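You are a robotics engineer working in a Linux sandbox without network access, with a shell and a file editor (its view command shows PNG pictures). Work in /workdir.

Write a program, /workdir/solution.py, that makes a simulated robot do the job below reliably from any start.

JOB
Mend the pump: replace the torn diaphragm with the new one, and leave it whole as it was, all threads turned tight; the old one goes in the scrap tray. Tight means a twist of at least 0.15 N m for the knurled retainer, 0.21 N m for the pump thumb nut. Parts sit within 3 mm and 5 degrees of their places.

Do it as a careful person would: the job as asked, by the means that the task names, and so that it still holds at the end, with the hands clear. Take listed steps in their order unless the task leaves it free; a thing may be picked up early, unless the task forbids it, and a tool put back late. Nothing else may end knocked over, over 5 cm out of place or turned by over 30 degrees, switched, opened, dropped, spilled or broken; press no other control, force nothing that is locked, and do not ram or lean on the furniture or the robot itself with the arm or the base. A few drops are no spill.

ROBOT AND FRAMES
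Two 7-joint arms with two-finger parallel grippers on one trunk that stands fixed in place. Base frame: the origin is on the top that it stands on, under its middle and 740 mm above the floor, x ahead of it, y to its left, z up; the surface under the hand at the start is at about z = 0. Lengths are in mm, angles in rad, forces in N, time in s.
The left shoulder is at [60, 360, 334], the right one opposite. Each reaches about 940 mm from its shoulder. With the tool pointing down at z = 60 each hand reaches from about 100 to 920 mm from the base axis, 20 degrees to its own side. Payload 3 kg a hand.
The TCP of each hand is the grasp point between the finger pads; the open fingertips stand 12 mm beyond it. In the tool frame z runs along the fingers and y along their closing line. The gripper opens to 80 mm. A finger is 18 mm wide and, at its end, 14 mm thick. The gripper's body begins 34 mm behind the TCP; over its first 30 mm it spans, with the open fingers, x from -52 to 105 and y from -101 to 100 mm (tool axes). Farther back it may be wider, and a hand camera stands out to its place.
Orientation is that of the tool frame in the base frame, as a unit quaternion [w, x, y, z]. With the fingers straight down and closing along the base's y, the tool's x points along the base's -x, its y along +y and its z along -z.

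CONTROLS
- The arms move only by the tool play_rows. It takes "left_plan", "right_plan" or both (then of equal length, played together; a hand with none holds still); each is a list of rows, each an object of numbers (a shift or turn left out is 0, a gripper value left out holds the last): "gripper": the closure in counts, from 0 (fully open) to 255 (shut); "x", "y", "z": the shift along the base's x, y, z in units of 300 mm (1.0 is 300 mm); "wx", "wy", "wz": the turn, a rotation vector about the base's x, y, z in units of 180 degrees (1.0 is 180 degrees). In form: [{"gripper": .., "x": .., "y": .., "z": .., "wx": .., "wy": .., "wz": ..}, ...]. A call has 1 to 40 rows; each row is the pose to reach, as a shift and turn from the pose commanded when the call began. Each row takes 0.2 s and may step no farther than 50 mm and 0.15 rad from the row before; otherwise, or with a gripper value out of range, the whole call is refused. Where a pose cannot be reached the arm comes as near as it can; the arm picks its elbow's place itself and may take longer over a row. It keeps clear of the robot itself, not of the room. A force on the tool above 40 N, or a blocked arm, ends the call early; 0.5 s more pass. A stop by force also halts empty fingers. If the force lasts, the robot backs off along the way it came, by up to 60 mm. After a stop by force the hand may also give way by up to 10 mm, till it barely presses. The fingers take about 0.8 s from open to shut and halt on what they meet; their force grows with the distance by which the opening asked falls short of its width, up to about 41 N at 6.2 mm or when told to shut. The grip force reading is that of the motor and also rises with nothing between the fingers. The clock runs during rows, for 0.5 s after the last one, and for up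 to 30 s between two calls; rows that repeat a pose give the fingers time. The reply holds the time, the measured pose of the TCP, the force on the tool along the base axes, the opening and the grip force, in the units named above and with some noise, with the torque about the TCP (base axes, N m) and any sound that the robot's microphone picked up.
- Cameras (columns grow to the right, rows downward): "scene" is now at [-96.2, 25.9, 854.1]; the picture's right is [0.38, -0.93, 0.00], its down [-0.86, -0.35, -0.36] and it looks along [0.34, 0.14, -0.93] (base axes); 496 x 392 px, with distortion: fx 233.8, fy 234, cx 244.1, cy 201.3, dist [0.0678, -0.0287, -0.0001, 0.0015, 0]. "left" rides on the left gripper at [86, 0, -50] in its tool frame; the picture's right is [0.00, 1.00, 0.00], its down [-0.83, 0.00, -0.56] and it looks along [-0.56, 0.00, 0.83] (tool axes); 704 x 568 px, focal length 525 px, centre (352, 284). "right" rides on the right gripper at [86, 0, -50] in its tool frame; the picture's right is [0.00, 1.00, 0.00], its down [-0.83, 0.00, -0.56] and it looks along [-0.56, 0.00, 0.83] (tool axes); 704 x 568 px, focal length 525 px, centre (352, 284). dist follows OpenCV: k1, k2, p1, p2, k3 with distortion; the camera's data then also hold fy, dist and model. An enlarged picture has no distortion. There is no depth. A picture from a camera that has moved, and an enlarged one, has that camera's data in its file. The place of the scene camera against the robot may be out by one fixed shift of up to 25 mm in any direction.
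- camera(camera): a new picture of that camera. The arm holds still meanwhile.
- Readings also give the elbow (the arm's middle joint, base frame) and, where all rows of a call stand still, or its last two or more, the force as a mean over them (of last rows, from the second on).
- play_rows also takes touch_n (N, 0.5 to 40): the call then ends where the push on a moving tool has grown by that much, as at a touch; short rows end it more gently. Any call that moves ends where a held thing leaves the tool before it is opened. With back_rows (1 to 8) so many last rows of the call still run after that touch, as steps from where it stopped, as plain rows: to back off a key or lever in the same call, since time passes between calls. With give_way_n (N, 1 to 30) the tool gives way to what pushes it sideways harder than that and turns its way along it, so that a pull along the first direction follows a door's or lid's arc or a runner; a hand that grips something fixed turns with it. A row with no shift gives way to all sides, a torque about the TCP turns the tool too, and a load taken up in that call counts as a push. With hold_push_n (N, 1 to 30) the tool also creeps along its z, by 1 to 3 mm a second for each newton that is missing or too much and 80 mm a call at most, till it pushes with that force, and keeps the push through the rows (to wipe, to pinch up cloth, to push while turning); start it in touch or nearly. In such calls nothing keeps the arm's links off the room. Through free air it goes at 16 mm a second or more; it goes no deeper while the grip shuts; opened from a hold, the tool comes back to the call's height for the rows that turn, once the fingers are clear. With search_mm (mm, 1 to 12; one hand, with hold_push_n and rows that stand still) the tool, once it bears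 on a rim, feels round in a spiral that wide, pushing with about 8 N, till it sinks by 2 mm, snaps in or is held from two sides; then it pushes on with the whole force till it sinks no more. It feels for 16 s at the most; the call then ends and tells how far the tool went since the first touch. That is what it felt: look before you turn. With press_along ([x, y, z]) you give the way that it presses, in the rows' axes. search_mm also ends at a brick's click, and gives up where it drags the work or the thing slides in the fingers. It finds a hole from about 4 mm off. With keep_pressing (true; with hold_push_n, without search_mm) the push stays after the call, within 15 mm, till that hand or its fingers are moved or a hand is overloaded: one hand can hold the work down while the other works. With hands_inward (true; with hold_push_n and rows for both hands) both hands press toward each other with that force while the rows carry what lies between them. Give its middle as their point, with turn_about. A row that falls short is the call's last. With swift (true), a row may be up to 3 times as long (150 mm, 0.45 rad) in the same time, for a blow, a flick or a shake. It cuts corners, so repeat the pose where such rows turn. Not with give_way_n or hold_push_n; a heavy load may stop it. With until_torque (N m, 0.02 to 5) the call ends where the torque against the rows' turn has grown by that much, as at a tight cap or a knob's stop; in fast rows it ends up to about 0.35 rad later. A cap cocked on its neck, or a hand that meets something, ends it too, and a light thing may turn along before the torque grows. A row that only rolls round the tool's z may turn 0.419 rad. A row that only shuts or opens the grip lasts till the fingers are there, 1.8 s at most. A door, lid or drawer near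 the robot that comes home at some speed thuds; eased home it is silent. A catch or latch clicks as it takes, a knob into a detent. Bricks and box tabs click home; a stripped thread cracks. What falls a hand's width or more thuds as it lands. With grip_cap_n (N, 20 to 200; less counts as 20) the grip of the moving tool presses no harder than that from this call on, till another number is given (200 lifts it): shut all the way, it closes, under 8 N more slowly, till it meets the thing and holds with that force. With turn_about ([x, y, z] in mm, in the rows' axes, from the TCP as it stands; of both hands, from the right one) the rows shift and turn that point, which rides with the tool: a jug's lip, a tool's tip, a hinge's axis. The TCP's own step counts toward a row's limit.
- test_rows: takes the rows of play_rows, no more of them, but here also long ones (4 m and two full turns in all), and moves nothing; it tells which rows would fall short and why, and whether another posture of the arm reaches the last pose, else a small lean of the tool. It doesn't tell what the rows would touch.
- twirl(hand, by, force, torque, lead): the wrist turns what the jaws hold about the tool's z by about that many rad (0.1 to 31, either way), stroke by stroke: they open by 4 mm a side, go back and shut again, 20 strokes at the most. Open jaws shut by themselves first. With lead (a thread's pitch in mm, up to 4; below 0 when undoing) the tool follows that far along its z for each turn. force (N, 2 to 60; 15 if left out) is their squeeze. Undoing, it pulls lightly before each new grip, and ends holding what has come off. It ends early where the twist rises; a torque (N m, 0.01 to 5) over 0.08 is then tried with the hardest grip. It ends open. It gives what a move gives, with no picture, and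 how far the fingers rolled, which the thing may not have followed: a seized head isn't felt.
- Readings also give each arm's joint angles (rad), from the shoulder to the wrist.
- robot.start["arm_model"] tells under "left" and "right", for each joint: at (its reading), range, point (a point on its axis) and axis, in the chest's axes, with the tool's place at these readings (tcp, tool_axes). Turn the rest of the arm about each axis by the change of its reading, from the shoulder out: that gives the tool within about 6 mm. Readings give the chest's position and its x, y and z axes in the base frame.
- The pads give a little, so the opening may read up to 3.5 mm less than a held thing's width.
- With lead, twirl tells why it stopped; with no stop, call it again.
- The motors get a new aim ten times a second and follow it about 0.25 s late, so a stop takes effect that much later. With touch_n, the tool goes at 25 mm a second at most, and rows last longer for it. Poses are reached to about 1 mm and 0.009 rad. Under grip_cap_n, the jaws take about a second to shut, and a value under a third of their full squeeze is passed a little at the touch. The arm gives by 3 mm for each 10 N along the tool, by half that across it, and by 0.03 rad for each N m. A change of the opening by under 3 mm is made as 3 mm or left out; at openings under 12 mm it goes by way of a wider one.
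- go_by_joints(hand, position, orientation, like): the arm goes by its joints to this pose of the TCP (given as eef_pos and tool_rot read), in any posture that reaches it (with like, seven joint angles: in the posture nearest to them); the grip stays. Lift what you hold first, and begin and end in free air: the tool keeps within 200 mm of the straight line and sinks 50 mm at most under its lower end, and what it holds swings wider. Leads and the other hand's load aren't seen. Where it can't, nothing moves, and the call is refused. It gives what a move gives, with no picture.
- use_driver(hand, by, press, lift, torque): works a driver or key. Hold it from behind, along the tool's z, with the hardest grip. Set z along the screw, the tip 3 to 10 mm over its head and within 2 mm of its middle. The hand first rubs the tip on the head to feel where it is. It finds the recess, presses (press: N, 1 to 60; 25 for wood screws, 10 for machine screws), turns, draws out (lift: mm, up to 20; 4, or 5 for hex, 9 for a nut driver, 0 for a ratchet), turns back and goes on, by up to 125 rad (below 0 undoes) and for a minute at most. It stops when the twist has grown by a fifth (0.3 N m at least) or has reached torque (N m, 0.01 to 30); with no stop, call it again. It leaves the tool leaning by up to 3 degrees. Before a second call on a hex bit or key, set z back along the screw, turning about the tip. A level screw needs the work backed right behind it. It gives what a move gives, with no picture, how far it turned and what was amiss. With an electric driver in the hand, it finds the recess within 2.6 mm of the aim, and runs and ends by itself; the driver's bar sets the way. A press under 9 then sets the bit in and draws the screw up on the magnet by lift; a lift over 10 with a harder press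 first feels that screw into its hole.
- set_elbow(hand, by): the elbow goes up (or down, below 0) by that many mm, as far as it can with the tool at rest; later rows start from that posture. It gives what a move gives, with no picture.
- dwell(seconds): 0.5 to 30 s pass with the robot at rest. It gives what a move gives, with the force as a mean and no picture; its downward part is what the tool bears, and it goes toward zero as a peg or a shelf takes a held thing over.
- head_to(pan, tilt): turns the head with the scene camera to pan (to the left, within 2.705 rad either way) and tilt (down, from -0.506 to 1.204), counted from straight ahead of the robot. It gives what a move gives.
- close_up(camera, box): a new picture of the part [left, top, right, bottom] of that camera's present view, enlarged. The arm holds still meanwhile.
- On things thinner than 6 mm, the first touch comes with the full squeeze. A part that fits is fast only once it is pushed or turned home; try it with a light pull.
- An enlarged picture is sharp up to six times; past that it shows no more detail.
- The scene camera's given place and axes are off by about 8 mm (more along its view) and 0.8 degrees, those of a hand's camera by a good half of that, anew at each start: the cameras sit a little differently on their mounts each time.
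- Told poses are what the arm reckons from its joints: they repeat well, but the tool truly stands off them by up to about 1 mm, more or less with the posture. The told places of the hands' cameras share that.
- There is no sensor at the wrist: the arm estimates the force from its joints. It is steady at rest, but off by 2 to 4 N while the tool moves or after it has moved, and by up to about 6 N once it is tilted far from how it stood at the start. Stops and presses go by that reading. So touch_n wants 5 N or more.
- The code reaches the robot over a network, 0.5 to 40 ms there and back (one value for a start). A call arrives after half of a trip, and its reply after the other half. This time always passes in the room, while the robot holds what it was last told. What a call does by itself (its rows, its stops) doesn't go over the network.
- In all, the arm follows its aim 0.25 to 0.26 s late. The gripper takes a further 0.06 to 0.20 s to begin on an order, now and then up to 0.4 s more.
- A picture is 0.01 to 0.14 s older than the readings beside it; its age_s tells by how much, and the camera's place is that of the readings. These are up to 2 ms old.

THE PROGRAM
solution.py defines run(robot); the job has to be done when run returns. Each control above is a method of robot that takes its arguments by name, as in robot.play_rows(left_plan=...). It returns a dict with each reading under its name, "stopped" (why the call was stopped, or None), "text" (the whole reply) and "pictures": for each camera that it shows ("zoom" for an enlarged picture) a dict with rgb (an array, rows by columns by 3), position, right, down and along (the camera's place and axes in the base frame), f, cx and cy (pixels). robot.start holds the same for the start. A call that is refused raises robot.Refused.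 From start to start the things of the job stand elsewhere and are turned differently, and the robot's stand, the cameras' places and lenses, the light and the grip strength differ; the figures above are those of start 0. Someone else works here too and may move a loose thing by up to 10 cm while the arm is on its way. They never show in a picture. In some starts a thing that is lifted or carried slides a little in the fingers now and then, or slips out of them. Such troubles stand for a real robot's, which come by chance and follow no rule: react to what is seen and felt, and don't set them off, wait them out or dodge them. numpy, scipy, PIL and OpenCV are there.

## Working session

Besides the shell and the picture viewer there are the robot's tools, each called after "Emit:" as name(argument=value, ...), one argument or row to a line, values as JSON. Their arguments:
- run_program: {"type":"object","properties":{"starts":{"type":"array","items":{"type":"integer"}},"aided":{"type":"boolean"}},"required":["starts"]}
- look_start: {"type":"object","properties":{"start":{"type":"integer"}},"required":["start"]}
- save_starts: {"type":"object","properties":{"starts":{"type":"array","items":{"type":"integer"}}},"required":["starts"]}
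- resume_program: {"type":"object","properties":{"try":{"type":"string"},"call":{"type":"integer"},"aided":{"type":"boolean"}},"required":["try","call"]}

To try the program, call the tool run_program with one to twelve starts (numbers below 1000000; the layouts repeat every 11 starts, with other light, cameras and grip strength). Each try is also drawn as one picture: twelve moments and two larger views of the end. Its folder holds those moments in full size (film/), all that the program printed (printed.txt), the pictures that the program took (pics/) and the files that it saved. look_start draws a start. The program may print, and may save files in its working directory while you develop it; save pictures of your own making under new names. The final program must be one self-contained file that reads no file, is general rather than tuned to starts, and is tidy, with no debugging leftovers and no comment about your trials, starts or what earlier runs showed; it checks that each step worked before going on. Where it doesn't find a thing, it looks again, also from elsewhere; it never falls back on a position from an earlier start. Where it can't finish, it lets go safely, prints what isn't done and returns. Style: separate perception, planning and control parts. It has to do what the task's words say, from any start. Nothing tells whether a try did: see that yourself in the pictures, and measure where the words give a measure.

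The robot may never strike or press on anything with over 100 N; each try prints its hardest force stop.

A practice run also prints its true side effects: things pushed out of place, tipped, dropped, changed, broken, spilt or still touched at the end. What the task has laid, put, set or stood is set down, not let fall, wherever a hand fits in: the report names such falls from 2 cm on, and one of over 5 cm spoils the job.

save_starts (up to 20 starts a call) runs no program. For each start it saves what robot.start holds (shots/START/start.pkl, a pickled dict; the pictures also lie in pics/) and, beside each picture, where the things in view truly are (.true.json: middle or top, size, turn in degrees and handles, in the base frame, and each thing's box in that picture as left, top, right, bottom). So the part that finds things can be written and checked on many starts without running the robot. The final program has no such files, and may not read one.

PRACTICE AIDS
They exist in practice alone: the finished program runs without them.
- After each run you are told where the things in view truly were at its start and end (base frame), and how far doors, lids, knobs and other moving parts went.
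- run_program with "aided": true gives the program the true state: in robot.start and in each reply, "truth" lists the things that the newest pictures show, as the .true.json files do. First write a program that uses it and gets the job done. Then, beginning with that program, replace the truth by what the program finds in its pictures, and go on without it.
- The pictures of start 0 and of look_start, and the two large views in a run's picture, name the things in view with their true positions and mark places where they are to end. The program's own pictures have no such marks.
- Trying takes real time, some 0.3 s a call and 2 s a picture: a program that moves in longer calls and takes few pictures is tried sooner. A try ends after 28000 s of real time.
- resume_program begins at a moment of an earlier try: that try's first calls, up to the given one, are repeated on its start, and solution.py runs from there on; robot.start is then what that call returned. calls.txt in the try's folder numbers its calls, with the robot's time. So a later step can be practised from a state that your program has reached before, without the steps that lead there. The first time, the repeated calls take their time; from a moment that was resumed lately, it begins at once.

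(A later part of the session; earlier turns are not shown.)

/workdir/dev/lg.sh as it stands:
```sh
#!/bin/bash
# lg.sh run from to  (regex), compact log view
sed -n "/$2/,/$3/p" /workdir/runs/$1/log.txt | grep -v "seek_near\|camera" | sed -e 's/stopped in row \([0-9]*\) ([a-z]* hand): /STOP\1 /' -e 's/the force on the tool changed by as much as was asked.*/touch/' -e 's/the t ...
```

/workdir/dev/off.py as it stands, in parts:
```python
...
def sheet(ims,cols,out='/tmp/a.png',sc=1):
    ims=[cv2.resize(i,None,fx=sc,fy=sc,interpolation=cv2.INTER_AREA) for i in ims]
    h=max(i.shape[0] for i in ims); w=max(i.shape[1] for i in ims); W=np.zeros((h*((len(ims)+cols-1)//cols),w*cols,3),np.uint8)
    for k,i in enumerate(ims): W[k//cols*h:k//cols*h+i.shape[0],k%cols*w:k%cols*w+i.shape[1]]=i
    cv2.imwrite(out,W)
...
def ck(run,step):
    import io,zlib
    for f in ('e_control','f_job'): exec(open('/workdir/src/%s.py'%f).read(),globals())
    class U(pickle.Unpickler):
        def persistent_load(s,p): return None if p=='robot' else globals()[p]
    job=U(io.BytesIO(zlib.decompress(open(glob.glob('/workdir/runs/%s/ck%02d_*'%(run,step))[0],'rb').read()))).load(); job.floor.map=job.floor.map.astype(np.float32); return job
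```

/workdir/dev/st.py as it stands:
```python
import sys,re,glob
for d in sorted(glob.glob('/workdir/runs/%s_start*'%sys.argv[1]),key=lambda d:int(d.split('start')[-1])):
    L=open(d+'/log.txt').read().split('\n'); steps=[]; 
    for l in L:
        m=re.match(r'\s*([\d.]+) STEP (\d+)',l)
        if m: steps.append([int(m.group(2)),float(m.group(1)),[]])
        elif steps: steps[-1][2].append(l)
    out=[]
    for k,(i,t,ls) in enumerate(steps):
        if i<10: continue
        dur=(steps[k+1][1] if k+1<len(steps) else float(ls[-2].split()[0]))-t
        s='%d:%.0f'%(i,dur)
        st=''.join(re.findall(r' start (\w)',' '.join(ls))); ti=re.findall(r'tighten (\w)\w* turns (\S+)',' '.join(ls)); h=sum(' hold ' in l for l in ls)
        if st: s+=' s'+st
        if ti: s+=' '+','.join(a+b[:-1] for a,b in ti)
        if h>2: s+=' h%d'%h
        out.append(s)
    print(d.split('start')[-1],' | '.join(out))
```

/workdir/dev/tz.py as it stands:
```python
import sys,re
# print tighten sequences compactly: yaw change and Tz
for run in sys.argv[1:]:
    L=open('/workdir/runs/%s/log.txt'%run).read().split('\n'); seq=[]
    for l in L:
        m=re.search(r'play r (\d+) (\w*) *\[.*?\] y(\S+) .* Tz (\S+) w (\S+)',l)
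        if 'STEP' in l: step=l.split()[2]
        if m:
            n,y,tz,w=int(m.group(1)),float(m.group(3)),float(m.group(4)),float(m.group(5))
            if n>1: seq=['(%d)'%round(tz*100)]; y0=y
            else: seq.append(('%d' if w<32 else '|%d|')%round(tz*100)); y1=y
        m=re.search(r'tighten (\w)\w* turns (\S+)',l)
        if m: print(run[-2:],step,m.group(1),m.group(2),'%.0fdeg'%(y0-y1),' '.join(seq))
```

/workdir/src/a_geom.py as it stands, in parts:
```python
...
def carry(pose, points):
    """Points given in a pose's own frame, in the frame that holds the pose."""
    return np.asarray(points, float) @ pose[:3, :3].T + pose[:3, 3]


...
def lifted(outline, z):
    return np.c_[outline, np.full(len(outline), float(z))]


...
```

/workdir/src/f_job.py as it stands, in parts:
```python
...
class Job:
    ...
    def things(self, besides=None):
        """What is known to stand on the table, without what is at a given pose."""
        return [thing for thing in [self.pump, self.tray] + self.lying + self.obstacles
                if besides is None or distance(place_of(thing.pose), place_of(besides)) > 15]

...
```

```bash
cd /workdir && dev/lg.sh 026_start15 "STEP 11 " "END" 200 | head -32; echo;  dev/lg.sh 026_start18 "STEP 12 " "END" 230 | head -60
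```

```text
 639.4 STEP 11 fit the retainer cpu 37
 639.4 pick_up retainer
 644.5 #293 r 21 [591.2 -149.5 95.0] y-89.7 t0.1 F [-2.8 0.7 1.9] Tz 0.26 w 64.3 
 645.2 #294 r 1 [591.2 -149.8 95.2] y-89.7 t0.1 F [-2.8 0.7 1.6] Tz 0.26 w 64.3 
 646.3 #295 r 1 [591.1 -149.8 95.2] y-89.7 t0.1 F [-2.7 0.8 1.6] Tz 0.25 w 40.3 
 646.3 expect retainer [591.6 -150.0 0.0] y-89.8 t0.0 TRUTH [592.0 -151.0 0.0] y-53 t0 
 647.7 #297 r 4 [591.5 -150.0 44.5] y-89.7 t0.3 F [-3.9 -0.5 0.5] Tz 0.02 w 40.3 
 651.2 #298 r 15 t [591.4 -150.1 15.2] y-89.6 t0.1 F [-0.4 -0.2 -0.9] Tz 0.04 w 40.3 
 652.3 #299 r 1 [591.6 -150.3 14.8] y-89.7 t0.1 F [-0.3 1.6 1.0] Tz 0.04 w 18.2 
 652.3 PRINT Trouble: the fingers shut to 18 mm not 26 mm.
 652.3 recover retainer
 653.6 #300 r 2 [591.5 -150.2 14.7] y-89.7 t0.1 F [-0.4 1.7 0.8] Tz 0.05 w 40.3 
 656.8 #301 r 13 [591.2 -150.1 184.5] y-89.7 t0.3 F [-3.0 0.3 -0.5] Tz -0.02 w 40.3 
 656.8 review_pump retainer
 660.9 #303 r 18 [235.3 130.3 178.7] y-33.8 t0.0 F [-0.7 0.0 -0.2] Tz 0.11 w 40.3 
 660.9 locate retainer
 666.1 #306 r 19 [589.5 -158.7 357.6] y-103.0 t25.6 F [-4.0 0.6 0.4] Tz 0.15 w 40.3 
 666.1 find retainer [578.8 -88.2 0.0] y-89.8 t0.0 TRUTH [577.0 -89.0 0.0] y-51 t0 [ -1. 2.1 -13.8]
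 666.1 pick_up retainer
 669.9 #309 r 15 [578.7 -111.6 91.5] y-89.5 t17.4 F [-0.5 0.1 1.2] Tz -0.05 w 40.3 
 670.6 #310 r 1 [578.8 -111.6 91.6] y-89.5 t17.2 F [-0.4 -0.1 0.8] Tz -0.04 w 40.3 
 670.6 expect retainer [577.3 -88.3 0.0] y-89.8 t0.0 TRUTH [577.0 -89.0 0.0] y-51 t0 
 671.6 #312 r 4 [579.9 -104.3 79.7] y-89.7 t17.4 F [-0.9 0.4 0.0] Tz -0.07 w 40.3 STOP3 the arm was blocked (forearm on something outside); the com ['the right forearm leant on something up to 15 N'] 
 671.6 PRINT Trouble: the right arm did not get there: STOP3 the arm was blocked (forearm on something outside); the commanded pose is now the measured one.
 671.6 recover retainer
 672.9 #313 r 2 [578.8 -104.0 80.0] y-89.7 t17.4 F [-0.2 0.1 -0.5] Tz -0.02 w 62.2 ['the right forearm leant on something up to 5 N'] 
 675.2 #314 r 9 [578.5 -104.9 184.2] y-89.7 t17.4 F [-0.7 0.0 0.6] Tz -0.17 w 62.2 
 675.2 review_pump retainer
 679.4 #316 r 18 [234.5 130.5 178.5] y-33.4 t0.2 F [-1.2 -1.9 1.7] Tz 0.22 w 62.2 
 679.4 locate retainer
 684.5 #319 r 19 [574.5 -97.3 357.7] y-103.2 t25.5 F [-2.5 0.7 -0.3] Tz 0.25 w 62.2 
 684.5 find retainer [578.5 -88.4 0.0] y-89.8 t0.0 TRUTH [577.0 -89.0 0.0] y-51 t0 [ -1. 2.1 -13.8]

 823.1 STEP 12 fit the chamber plate cpu 38
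 823.1 pick_up chamber plate
 828.1 #385 r 21 [583.9 -209.7 166.9] y-89.8 t0.2 F [-1.2 0.3 -0.3] Tz 0.08 w 35.7 
 829.7 #386 r 5 [583.9 -210.0 96.6] y-89.8 t0.2 F [-1.2 0.0 -0.2] Tz -0.01 w 35.7 
 830.8 #387 r 1 [583.9 -210.0 96.5] y-89.8 t0.2 F [-1.2 0.0 -0.2] Tz -0.05 w 69.9 
 830.8 expect chamber plate [583.8 -210.1 0.0] y-89.9 t0.0 TRUTH [584.0 -209.0 0.0] y-90 t0 
 832.2 #389 r 4 [583.8 -210.1 47.1] y-89.8 t0.2 F [-1.1 0.2 0.1] Tz -0.02 w 69.9 
 835.4 #390 r 15 t [584.0 -209.8 28.3] y-89.9 t0.2 F [-0.7 1.3 -0.2] Tz 0.03 w 69.9 STOP13 touch
 836.1 #391 r 1 [584.2 -209.8 28.1] y-89.9 t0.3 F [-2.7 0.8 3.8] Tz -0.03 w 69.6 
 836.1 PRINT Trouble: the fingers met something on their way down.
 836.1 recover chamber plate
 839.0 #392 r 12 [583.6 -210.0 184.9] y-89.9 t0.0 F [-0.5 0.7 -1.5] Tz -0.13 w 69.9 
 839.0 review_pump chamber plate
 843.8 #394 r 21 [217.6 106.9 178.8] y-68.7 t0.2 F [-0.1 0.6 -1.0] Tz 0.04 w 69.9 
 844.5 #395 r 1 [217.9 106.7 178.8] y-68.7 t0.2 F [-0.2 0.6 -1.0] Tz 0.07 w 69.9 
 844.5 locate chamber plate
 849.2 #398 r 17 [581.5 -219.2 357.3] y-103.2 t25.8 F [-1.0 0.8 -1.0] Tz -0.11 w 69.9 
 849.2 find chamber plate [654.2 -266.3 0.0] y-89.2 t0.0 TRUTH [654.0 -265.0 0.0] y-89 t0 [-3.9 -0.3 -2.3]
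 849.2 pick_up chamber plate
 851.8 #401 r 12 [649.3 -262.1 196.5] y-90.2 t1.7 F [-1.5 -0.4 -1.7] Tz -0.14 w 69.9 STOP8 the force on the tool passed its limit at 40 N (the reading 
 851.8 PRINT Trouble: the right arm did not get there: STOP8 the force on the tool passed its limit at 40 N (the readings are from after the stop); the commanded pose is now the measured one.
 851.8 recover chamber plate
 851.8 review_pump chamber plate
 855.8 #403 r 17 [217.6 106.5 178.5] y-68.5 t0.3 F [0.0 1.1 -0.5] Tz -0.01 w 69.9 
 855.8 locate chamber plate
 861.3 #406 r 21 [389.7 -144.1 265.5] y180.0 t0.5 F [-0.5 1.3 -0.4] Tz -0.16 w 69.9 
 863.0 #407 r 6 [490.1 -267.0 318.6] y180.0 t0.4 F [-0.1 0.6 -0.2] Tz -0.04 w 69.9 
 863.0 find chamber plate [653.7 -266.0 0.0] y-89.1 t0.0 TRUTH [654.0 -265.0 0.0] y-89 t0 [-3.9 -0.3 -2.3]
 863.0 pick_up chamber plate
 867.0 #410 r 19 [649.3 -266.4 186.9] y-89.9 t0.5 F [-1.6 0.3 -0.1] Tz 0.01 w 69.9 STOP15 the force on the tool passed its limit at 55 N (the readin 
 867.0 PRINT Trouble: the right arm did not get there: STOP15 the force on the tool passed its limit at 55 N (the readings are from after the stop); the commanded pose is now the measured one.
 867.0 recover chamber plate
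 867.0 review_pump chamber plate
 871.0 #412 r 17 [217.7 106.4 178.8] y-68.9 t0.9 F [-1.1 0.9 -1.1] Tz 0.14 w 69.9 
 871.0 locate chamber plate
 876.2 #415 r 19 [490.1 -266.2 317.6] y-179.9 t1.0 F [-1.6 1.7 -0.2] Tz 0.0 w 69.9 
 876.2 find chamber plate [653.5 -266.0 0.0] y-89.3 t0.0 TRUTH [654.0 -265.0 0.0] y-89 t0 [-3.9 -0.3 -2.3]
 876.2 pick_up chamber plate
 880.2 #418 r 19 [649.1 -266.7 186.8] y-90.8 t0.6 F [-0.6 0.9 -0.5] Tz 0.01 w 69.9 STOP15 the force on the tool passed its limit at 64 N (the readin 
 880.2 PRINT Trouble: the right arm did not get there: STOP15 the force on the tool passed its limit at 64 N (the readings are from after the stop); the commanded pose is now the measured one.
 880.2 PRINT Giving up at 12 fit the chamber plate that went wrong too often
 880.2 finish
 881.2 #420 l 2 [329.2 609.0 379.9] y-145.1 t1.4 F [-0.4 1.4 -0.8] Tz -0.02 w 64.5 
 885.6 #422 r 19 [399.7 -430.0 328.9] y-179.9 t0.6 F [-0.6 0.4 0.8] Tz -0.09 w 69.9 
 885.6 END cpu 43
```

```bash
cd /workdir
cat > dev/fmap.py <<'EOF'
exec(open('/workdir/dev/off.py').read())
def fimg(job,extra=()):
    f=job.floor; im=np.dstack([np.where(f.map>0,200,90).astype(np.uint8)]*3)
    P=lambda p:((np.asarray(p)[...,:2]-f.CORNER)/f.CELL).round().astype(np.int32)
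    for t in list(job.things())+list(extra):
        for s in t.shape.solids: cv2.polylines(im,[P(carry(t.pose,lifted(s.outline,0)))],True,(0,0,220),1)
    for x in range(0,800,100): cv2.line(im,tuple(P((x,-600)).tolist()),tuple(P((x,600)).tolist()),(255,150,0),1)
    for y in range(-500,600,100): cv2.line(im,tuple(P((-100,y)).tolist()),tuple(P((900,y)).tolist()),(255,150,0) if y else (0,150,0),1)
    return np.ascontiguousarray(im[40:400,40:350].transpose(1,0,2)[::-1,::-1])
if __name__=='__main__':
    sheet([fimg(ck('026_start%d'%s,9)) for s in (11,12,13,14,15,16,17,18)],4)
EOF
python3 dev/fmap.py; grep -A3 "#309 \|#401 " runs/026_start15/log.txt | head -2 | cut -c1-200;  grep "#385 " runs/026_start18/log.txt | cut -c1-200
```

```text
  669.9    #309 play r 15  [578.7 -111.6 91.5] y-89.5 t17.4 F [-0.5, 0.1, 1.2] Tz -0.05 w 40.3   [-2.047, -0.578, 2.452, 2.119, 1.087, 0.712, -1.969]
  670.6    #310 play r 1  [578.8 -111.6 91.6] y-89.5 t17.2 F [-0.4, -0.1, 0.8] Tz -0.04 w 40.3   
  828.1    #385 play r 21  [583.9 -209.7 166.9] y-89.8 t0.2 F [-1.2, 0.3, -0.3] Tz 0.08 w 35.7   [0.07, 0.239, 0.209, 2.232, -0.072, 0.681, -1.246]
```

View /tmp/a.png

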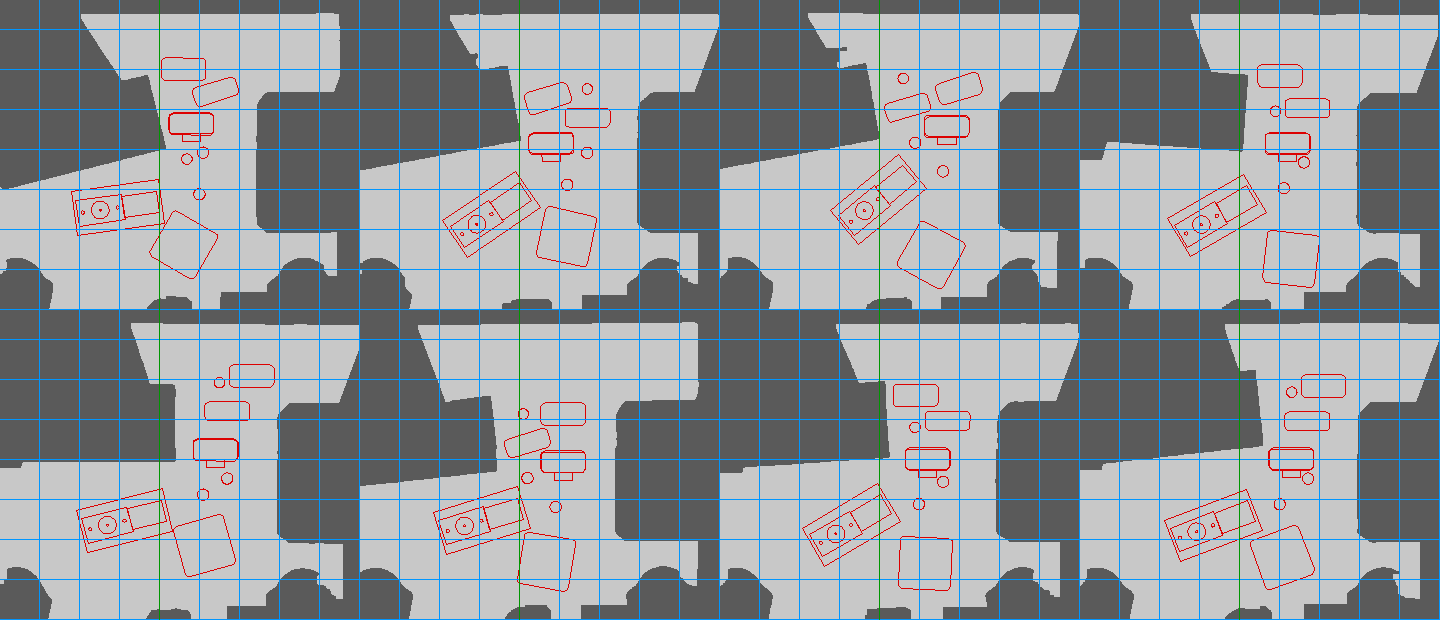

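View /workdir/runs/026_start18/film.png

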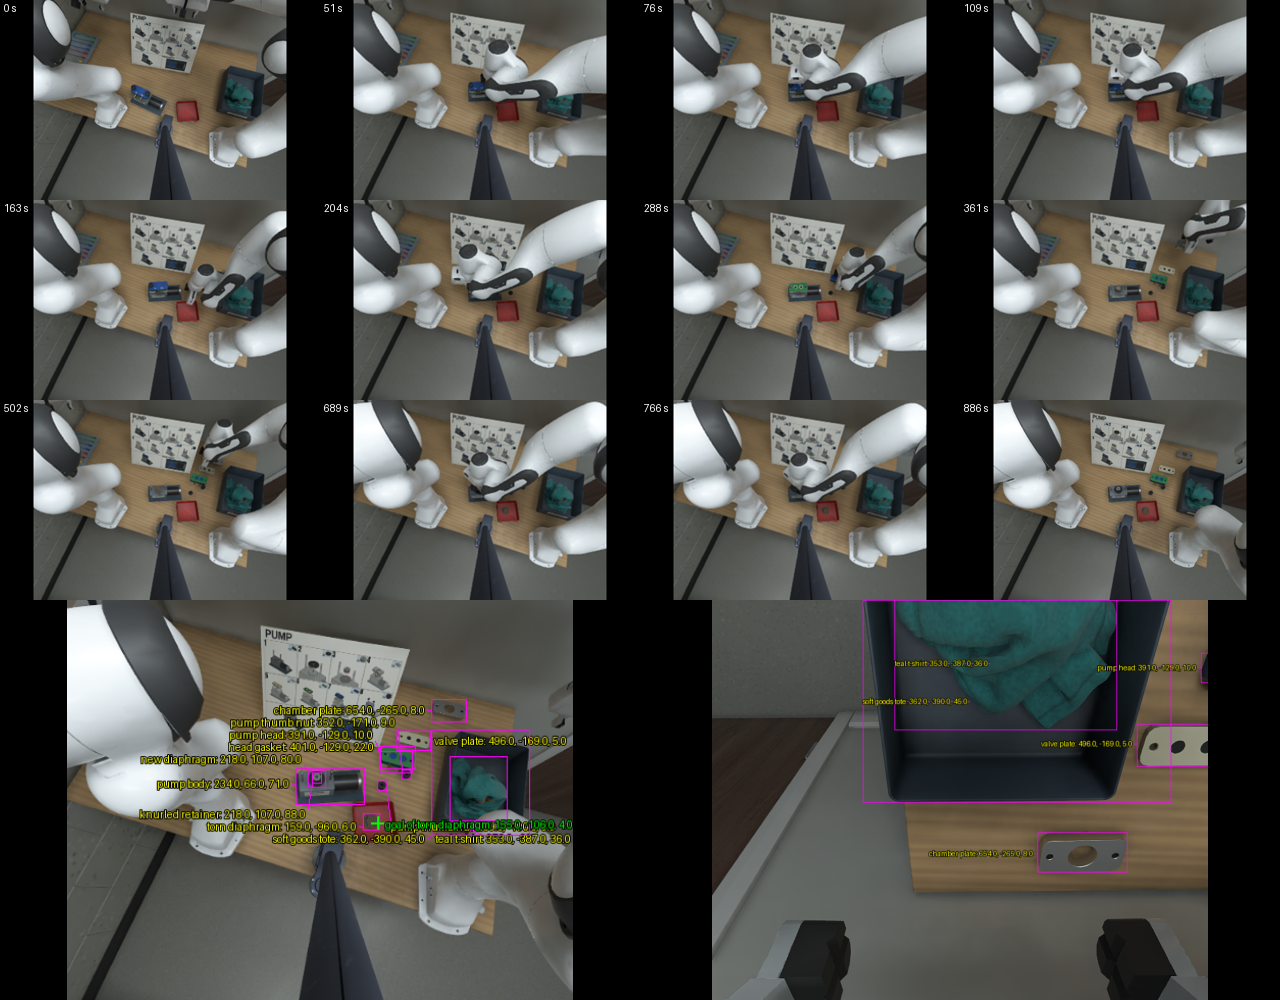

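```bash
cd /workdir; wc src/*; ls dev; cat src/a_geom.py src/b_parts.py
```

```text
  132   474  3699 src/a_geom.py
  222  1132  8974 src/b_parts.py
  362  2105 16938 src/c_percept.py
  212  1441 10704 src/d_plan.py
  310  1512 13999 src/e_control.py
  456  1888 19889 src/f_job.py
 1694  8552 74203 total
base.py
build.py
dims.py
e19.py
e22.py
ed.py
exp.py
fmap.py
kin.py
lg.sh
mock.py
model21.py
mount8.pkl
off.py
st.py
tile.py
tz.py
worlds.pkl
wrap.py
"""Replace the diaphragm of the pump and put the pump together again.

Lengths are in mm, angles in rad.  A pose is a 4 x 4 matrix, in the base frame unless said
otherwise.  The file runs from geometry and the parts' shapes through perception, planning and
control to the job itself.
"""
from contextlib import suppress
from dataclasses import dataclass
from functools import partial
from itertools import chain

import cv2
import numpy as np
from scipy.spatial.transform import Rotation


class Trouble(Exception):
    """A step did not work."""


class Unreachable(Trouble):
    """A hand has no way to a pose."""


class Lost(Exception):
    """A step is past mending."""


# --------------------------------------------------------------------------------------------
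# Geometry
# --------------------------------------------------------------------------------------------

def frame(position=(0, 0, 0), rotation=(0, 0, 0)):
    """The pose with this position and this rotation vector."""
    pose = np.eye(4)
    pose[:3, :3] = cv2.Rodrigues(np.array(rotation, float))[0]
    pose[:3, 3] = position
    return pose


def level(xy, z=0.0, yaw=0.0):
    """The pose of a thing that stands level."""
    return frame((xy[0], xy[1], z), (0, 0, yaw))


def shifted(pose, shift):
    return frame(shift) @ pose


def raised(pose, by):
    return shifted(pose, (0, 0, by))


def turned(pose, by):
    return pose @ level((0, 0), 0, by)


def at_height(pose, z):
    return raised(pose, z - pose[2, 3])


def carry(pose, points):
    """Points given in a pose's own frame, in the frame that holds the pose."""
    return np.asarray(points, float) @ pose[:3, :3].T + pose[:3, 3]


def inverse(pose):
    return np.linalg.inv(pose)


def turn_between(start, end, near=(0, 0, 0)):
    """The rotation vector that takes one pose's axes to the other's, the nearest to a given one."""
    turn = Rotation.from_matrix(end[:3, :3] @ start[:3, :3].T).as_rotvec()
    other_way = turn * (1 - 2 * np.pi / max(np.linalg.norm(turn), 1e-9))
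    return min(turn, other_way, key=lambda vector: distance(vector, near))


def place_of(pose):
    return pose[:2, 3].copy()


def yaw_of(pose):
    return float(np.arctan2(pose[1, 0] - pose[0, 1], pose[0, 0] + pose[1, 1]))


def lean_of(pose):
    """The rotation vector, in a pose's own axes, that is left once its yaw is taken out."""
    return turn_between(np.eye(4), level((0, 0), 0, -yaw_of(pose)) @ pose)


def tilt_of(pose):
    return float(np.arccos(min(1.0, abs(pose[2, 2]))))


def heading(yaw):
    return np.array([np.cos(yaw), np.sin(yaw)])


def bearing(vector):
    return float(np.arctan2(vector[1], vector[0]))


def distance(a, b):
    return float(np.linalg.norm(np.subtract(a, b)))


def wrapped(angle, around=0.0, period=2 * np.pi):
    """The equal angle that lies nearest to `around`."""
    return (angle - around + period / 2) % period - period / 2 + around


def lifted(outline, z):
    return np.c_[outline, np.full(len(outline), float(z))]


def box(x0, x1, y0, y1):
    return np.array([(x0, y0), (x1, y0), (x1, y1), (x0, y1)], float)


def circle(radius, x=0.0, y=0.0, corners=48):
    angles = np.linspace(0, 2 * np.pi, corners, endpoint=False)
    return np.c_[x + radius * np.cos(angles), y + radius * np.sin(angles)]


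def rounded(length, width, radius, facets=3):
    """A rectangle whose corners are rounded in a few facets."""
    signs = ((1, 1), (-1, 1), (-1, -1), (1, -1))
    return np.array([np.multiply(sign, (length / 2 - radius, width / 2 - radius))
                     + radius * heading((quarter + facet / facets) * np.pi / 2)
                     for quarter, sign in enumerate(signs) for facet in range(facets + 1)])


# --------------------------------------------------------------------------------------------
# The things of the job, each with its origin in the middle of its underside
# --------------------------------------------------------------------------------------------

@dataclass
class Solid:
    """An upright convex prism; without `edges` it only hides what lies behind it."""
    outline: np.ndarray
    foot: float
    top: float
    edges: bool = True

    def faces(self):
        sides = np.roll(self.outline, -1, 0) - self.outline
        normals = np.c_[sides[:, 1], -sides[:, 0], np.zeros(len(sides))]
        normals /= np.linalg.norm(normals, axis=1)[:, None]
        limits = np.r_[(normals[:, :2] * self.outline).sum(1), self.top, -self.foot]
        return np.vstack([normals, (0, 0, 1), (0, 0, -1)]), limits

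    def corners(self):
        return np.vstack([lifted(self.outline, z) for z in (self.foot, self.top)])

    def gaps(self, points):
        """How far the points lie outside, at the least."""
        normals, limits = self.faces()
        return (points @ normals.T - limits).max(-1)

    def hides(self, points, eye):
        """Which points cannot be seen from the eye because this solid is in between."""
        normals, limits = self.faces()
        room = limits - 0.15 - points @ normals.T
        speed = (eye - points) @ normals.T
        when = room / np.where(np.abs(speed) < 1e-9, 1e-9, speed)
        enters = np.where(speed < 0, when, 0).max(1)
        leaves = np.where(speed >= 0, when, 1).min(1)
        return enters < leaves


class Shape:
    """Solids, and flat outlines on them, sampled as points along their edges.

    The top of the first solid is the face by whose outline and colour the shape is known.
    """

    def __init__(self, solids, marks=()):
        self.solids, self.marks = list(solids), list(marks)
        lines = [(solid.outline, z) for solid in self.solids if solid.edges
                 for z in (solid.top, solid.foot)] + self.marks
        samples = [self._sample(outline, z) for outline, z in lines]
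        self.points, self.tangents = (np.vstack(part) for part in zip(*samples))
        self.top = self.solids[0].top
        rim = samples[0][0]
        self.face = (0.8 * rim + 0.2 * rim.mean(0))[::max(1, len(rim) // 24)]

    @staticmethod
    def _sample(outline, z, spacing=2.0):
        sides = np.roll(outline, -1, 0) - outline
        lengths = np.linalg.norm(sides, axis=1)
        count = int(np.clip(lengths.sum() / spacing, 20, 160))
        along = (np.arange(count) + 0.5) * lengths.sum() / count
        side = np.searchsorted(np.cumsum(lengths), along)
        tangents = sides[side] / lengths[side, None]
        points = outline[side] + tangents * (along - (np.cumsum(lengths) - lengths)[side])[:, None]
        return lifted(points, z), lifted(tangents, 0.0)

    @staticmethod
    def joined(members):
        """One shape from several, each given with its shift and whether its edges count."""
        solids = [Solid(s.outline + shift[:2], s.foot + shift[2], s.top + shift[2], s.edges and edges)
                  for shape, shift, edges in members for s in shape.solids]
        marks = [(outline + shift[:2], z + shift[2])
                 for shape, shift, edges in members if edges for outline, z in shape.marks]
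        return Shape(solids, marks)

    def shown(self, points, eye):
        return ~np.any([solid.hides(points, eye) for solid in self.solids], axis=0)

    def gaps(self, points):
        return np.min([solid.gaps(points) for solid in self.solids], axis=0)


# Colours as ranges of log(red / green) and log(green / blue), counted from those of the table.
TABLE = ((-0.10, -0.16), (0.10, 0.16))
GREY = ((-0.40, -0.55), (-0.09, -0.12))
BEIGE = ((-0.30, -0.32), (-0.07, 0.00))
BROWN = ((-0.17, -0.30), (0.20, 0.15))
BLUE = ((-3.0, -3.0), (-0.20, -0.46))
GREEN = ((-3.0, -0.20), (-0.40, 3.0))
RED = ((0.25, -3.0), (3.0, 0.10))

STUD_X, STUD_TOP, SCREW_TOP = 44.0, 142.0, 90.0
TRAY_FLOOR, BOARD_TOP, SPARE_HEIGHT = 4.0, 8.0, 20.0
FINGERTIP = 12.0


@dataclass(eq=False)
class Thing:
    """`period` is the turn after which it looks the same: 0 if it is round."""
    name: str
    shape: Shape
    colour: tuple
    period: float
    pose: np.ndarray = None

    def height_at(self, place):
        """The height of its top at a place, or 0 beside it."""
        x, y, _ = carry(inverse(self.pose), (*place, 0))
        return max([self.pose[2, 3] + solid.top for solid in self.shape.solids
                    if solid.gaps(np.array([x, y, solid.top])) < 1e-6], default=0.0)


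@dataclass
class Thread:
    """Of its `length` in turns, the part is screwed on by `turns`.

    `sweep` is the turn that the hand has room for, `torque` what counts as tight (N m).
    """
    pitch: float
    length: float
    turns: float
    sweep: float
    torque: float


@dataclass(eq=False)
class Part(Thing):
    """A part of the pump.

    `seat` is its pose on the pump, turned as the hand has to hold it; `pin` is the height of
    the stud or screw that it goes over; `grip` is the TCP's height over its underside, and
    `lowest` the least height of the TCP at which the hand clears the pump.  A thin part is
    laid on another one, its `stand`, so that the fingers get well round it.
    """
    width: float = 0.0
    grip: float = 0.0
    seat: np.ndarray = None
    pin: float = STUD_TOP
    lowest: float = 99.0
    thread: Thread = None
    stand: Thing = None


def plate(width, height, marks=()):
    holes = [circle(4.5, x) for x in (-STUD_X, STUD_X)]
    return Shape([Solid(rounded(112, width, 12), 0, height)],
                 [(outline, height) for outline in holes + list(marks)])


def ring(radius, bore, foot, top):
    return Shape([Solid(circle(radius), foot, top)], [(circle(bore), top)])


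def make_nut(x):
    return Part("thumb nut", ring(14.2, 4.2, 3.5, 17), GREY, 0, width=28, grip=15,
                seat=level((x, 0), 131, 1.5), thread=Thread(1.25, 6.4, 6.4, 3.0, 0.21))


def make_plates():
    """The plates from the top one down."""
    block = plate(50, 20)
    barbs = [(box(x - 3.3, x + 3.3, -45, -31), 10) for x in (-17.5, 17.5)]
    block = Shape(block.solids + [Solid(box(-23, 23, -45, -25), 5, 9.5, False)], block.marks + barbs)
    gasket = plate(56, 4, [circle(12, x) for x in (-17, 17)])
    valve = plate(48, 9, [circle(8, x) for x in (-17, 17)])
    chamber = plate(56, 16, [circle(19)])
    head = Part("pump head", block, BLUE, 2 * np.pi, width=50, grip=14, seat=level((0, 0), 111))
    return [head,
            Part("head gasket", gasket, GREEN, np.pi, width=55, grip=5, seat=level((0, 0), 107),
                 stand=head),
            Part("valve plate", valve, BEIGE, np.pi, width=48, grip=13.3, seat=level((0, 0), 98)),
            Part("chamber plate", chamber, GREY, np.pi, width=56, grip=17, seat=level((0, 0), 82))]


def make_retainer():
    return Part("retainer", ring(13.15, 3.2, 0, 13), GREY, 0, width=26, grip=15,
                seat=level((0, 0), 82, 0.75), pin=SCREW_TOP, thread=Thread(0.8, 6.6, 6.6, 1.5, 0.15))


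def make_diaphragm(name, colour, stand):
    return Part(name, ring(26, 3.6, 0, 4), colour, 0, width=50.5, grip=7,
                seat=level((0, 0), 78, 0.62), pin=SCREW_TOP, lowest=85, stand=stand)


def make_tray():
    return Thing("scrap tray", Shape([Solid(rounded(130, 130, 10), 0, 35)]), RED, np.pi / 2)


class Pump(Thing):
    """The pump's body with the parts that are on it; x points from the stack to the motor."""
    BASE = box(-65, 155, -55, 55)
    TAIL = np.array([-65.0, 0.0, 0.0])
    MOTOR_GRIP, MOTOR_WIDTH = level((125, 0), 38), 54.6
    BODY = Shape([Solid(BASE, 0, 6),
                  Solid(box(-58, 58, -32, 32), 6, 66, False),
                  Solid(box(58, 146, -27, 27), 12, 65, False),
                  Solid(circle(22), 66, 78),
                  Solid(circle(2.5, corners=12), 78, SCREW_TOP, False)]
                 + [Solid(circle(4, x, corners=12), 66, STUD_TOP - 1, False)
                    for x in (-STUD_X, STUD_X)],
                 [(circle(3.15, x), STUD_TOP) for x in (-STUD_X, STUD_X)])

    def __init__(self, parts):
        super().__init__("pump", self.BODY, GREY, 2 * np.pi)
        self.assemble(parts)

    def seat_of(self, part):
        return self.pose @ part.seat

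    def without(self, part):
        return [other for other in self.parts if other is not part]

    def assemble(self, parts):
        self.parts = list(parts)
        plates = sorted((p for p in self.parts if p.period), key=lambda p: -p.seat[2, 3])
        rings = [part for part in self.parts if not part.period]
        self.colour = plates[0].colour if plates else (BLUE[0], GREY[1])
        members = [(part.shape, part.seat[:3, 3], part is plates[0]) for part in plates]
        members.append((self.BODY, np.zeros(3), True))
        members += [(part.shape, part.seat[:3, 3], True) for part in rings]
        self.shape = Shape.joined(members)
```

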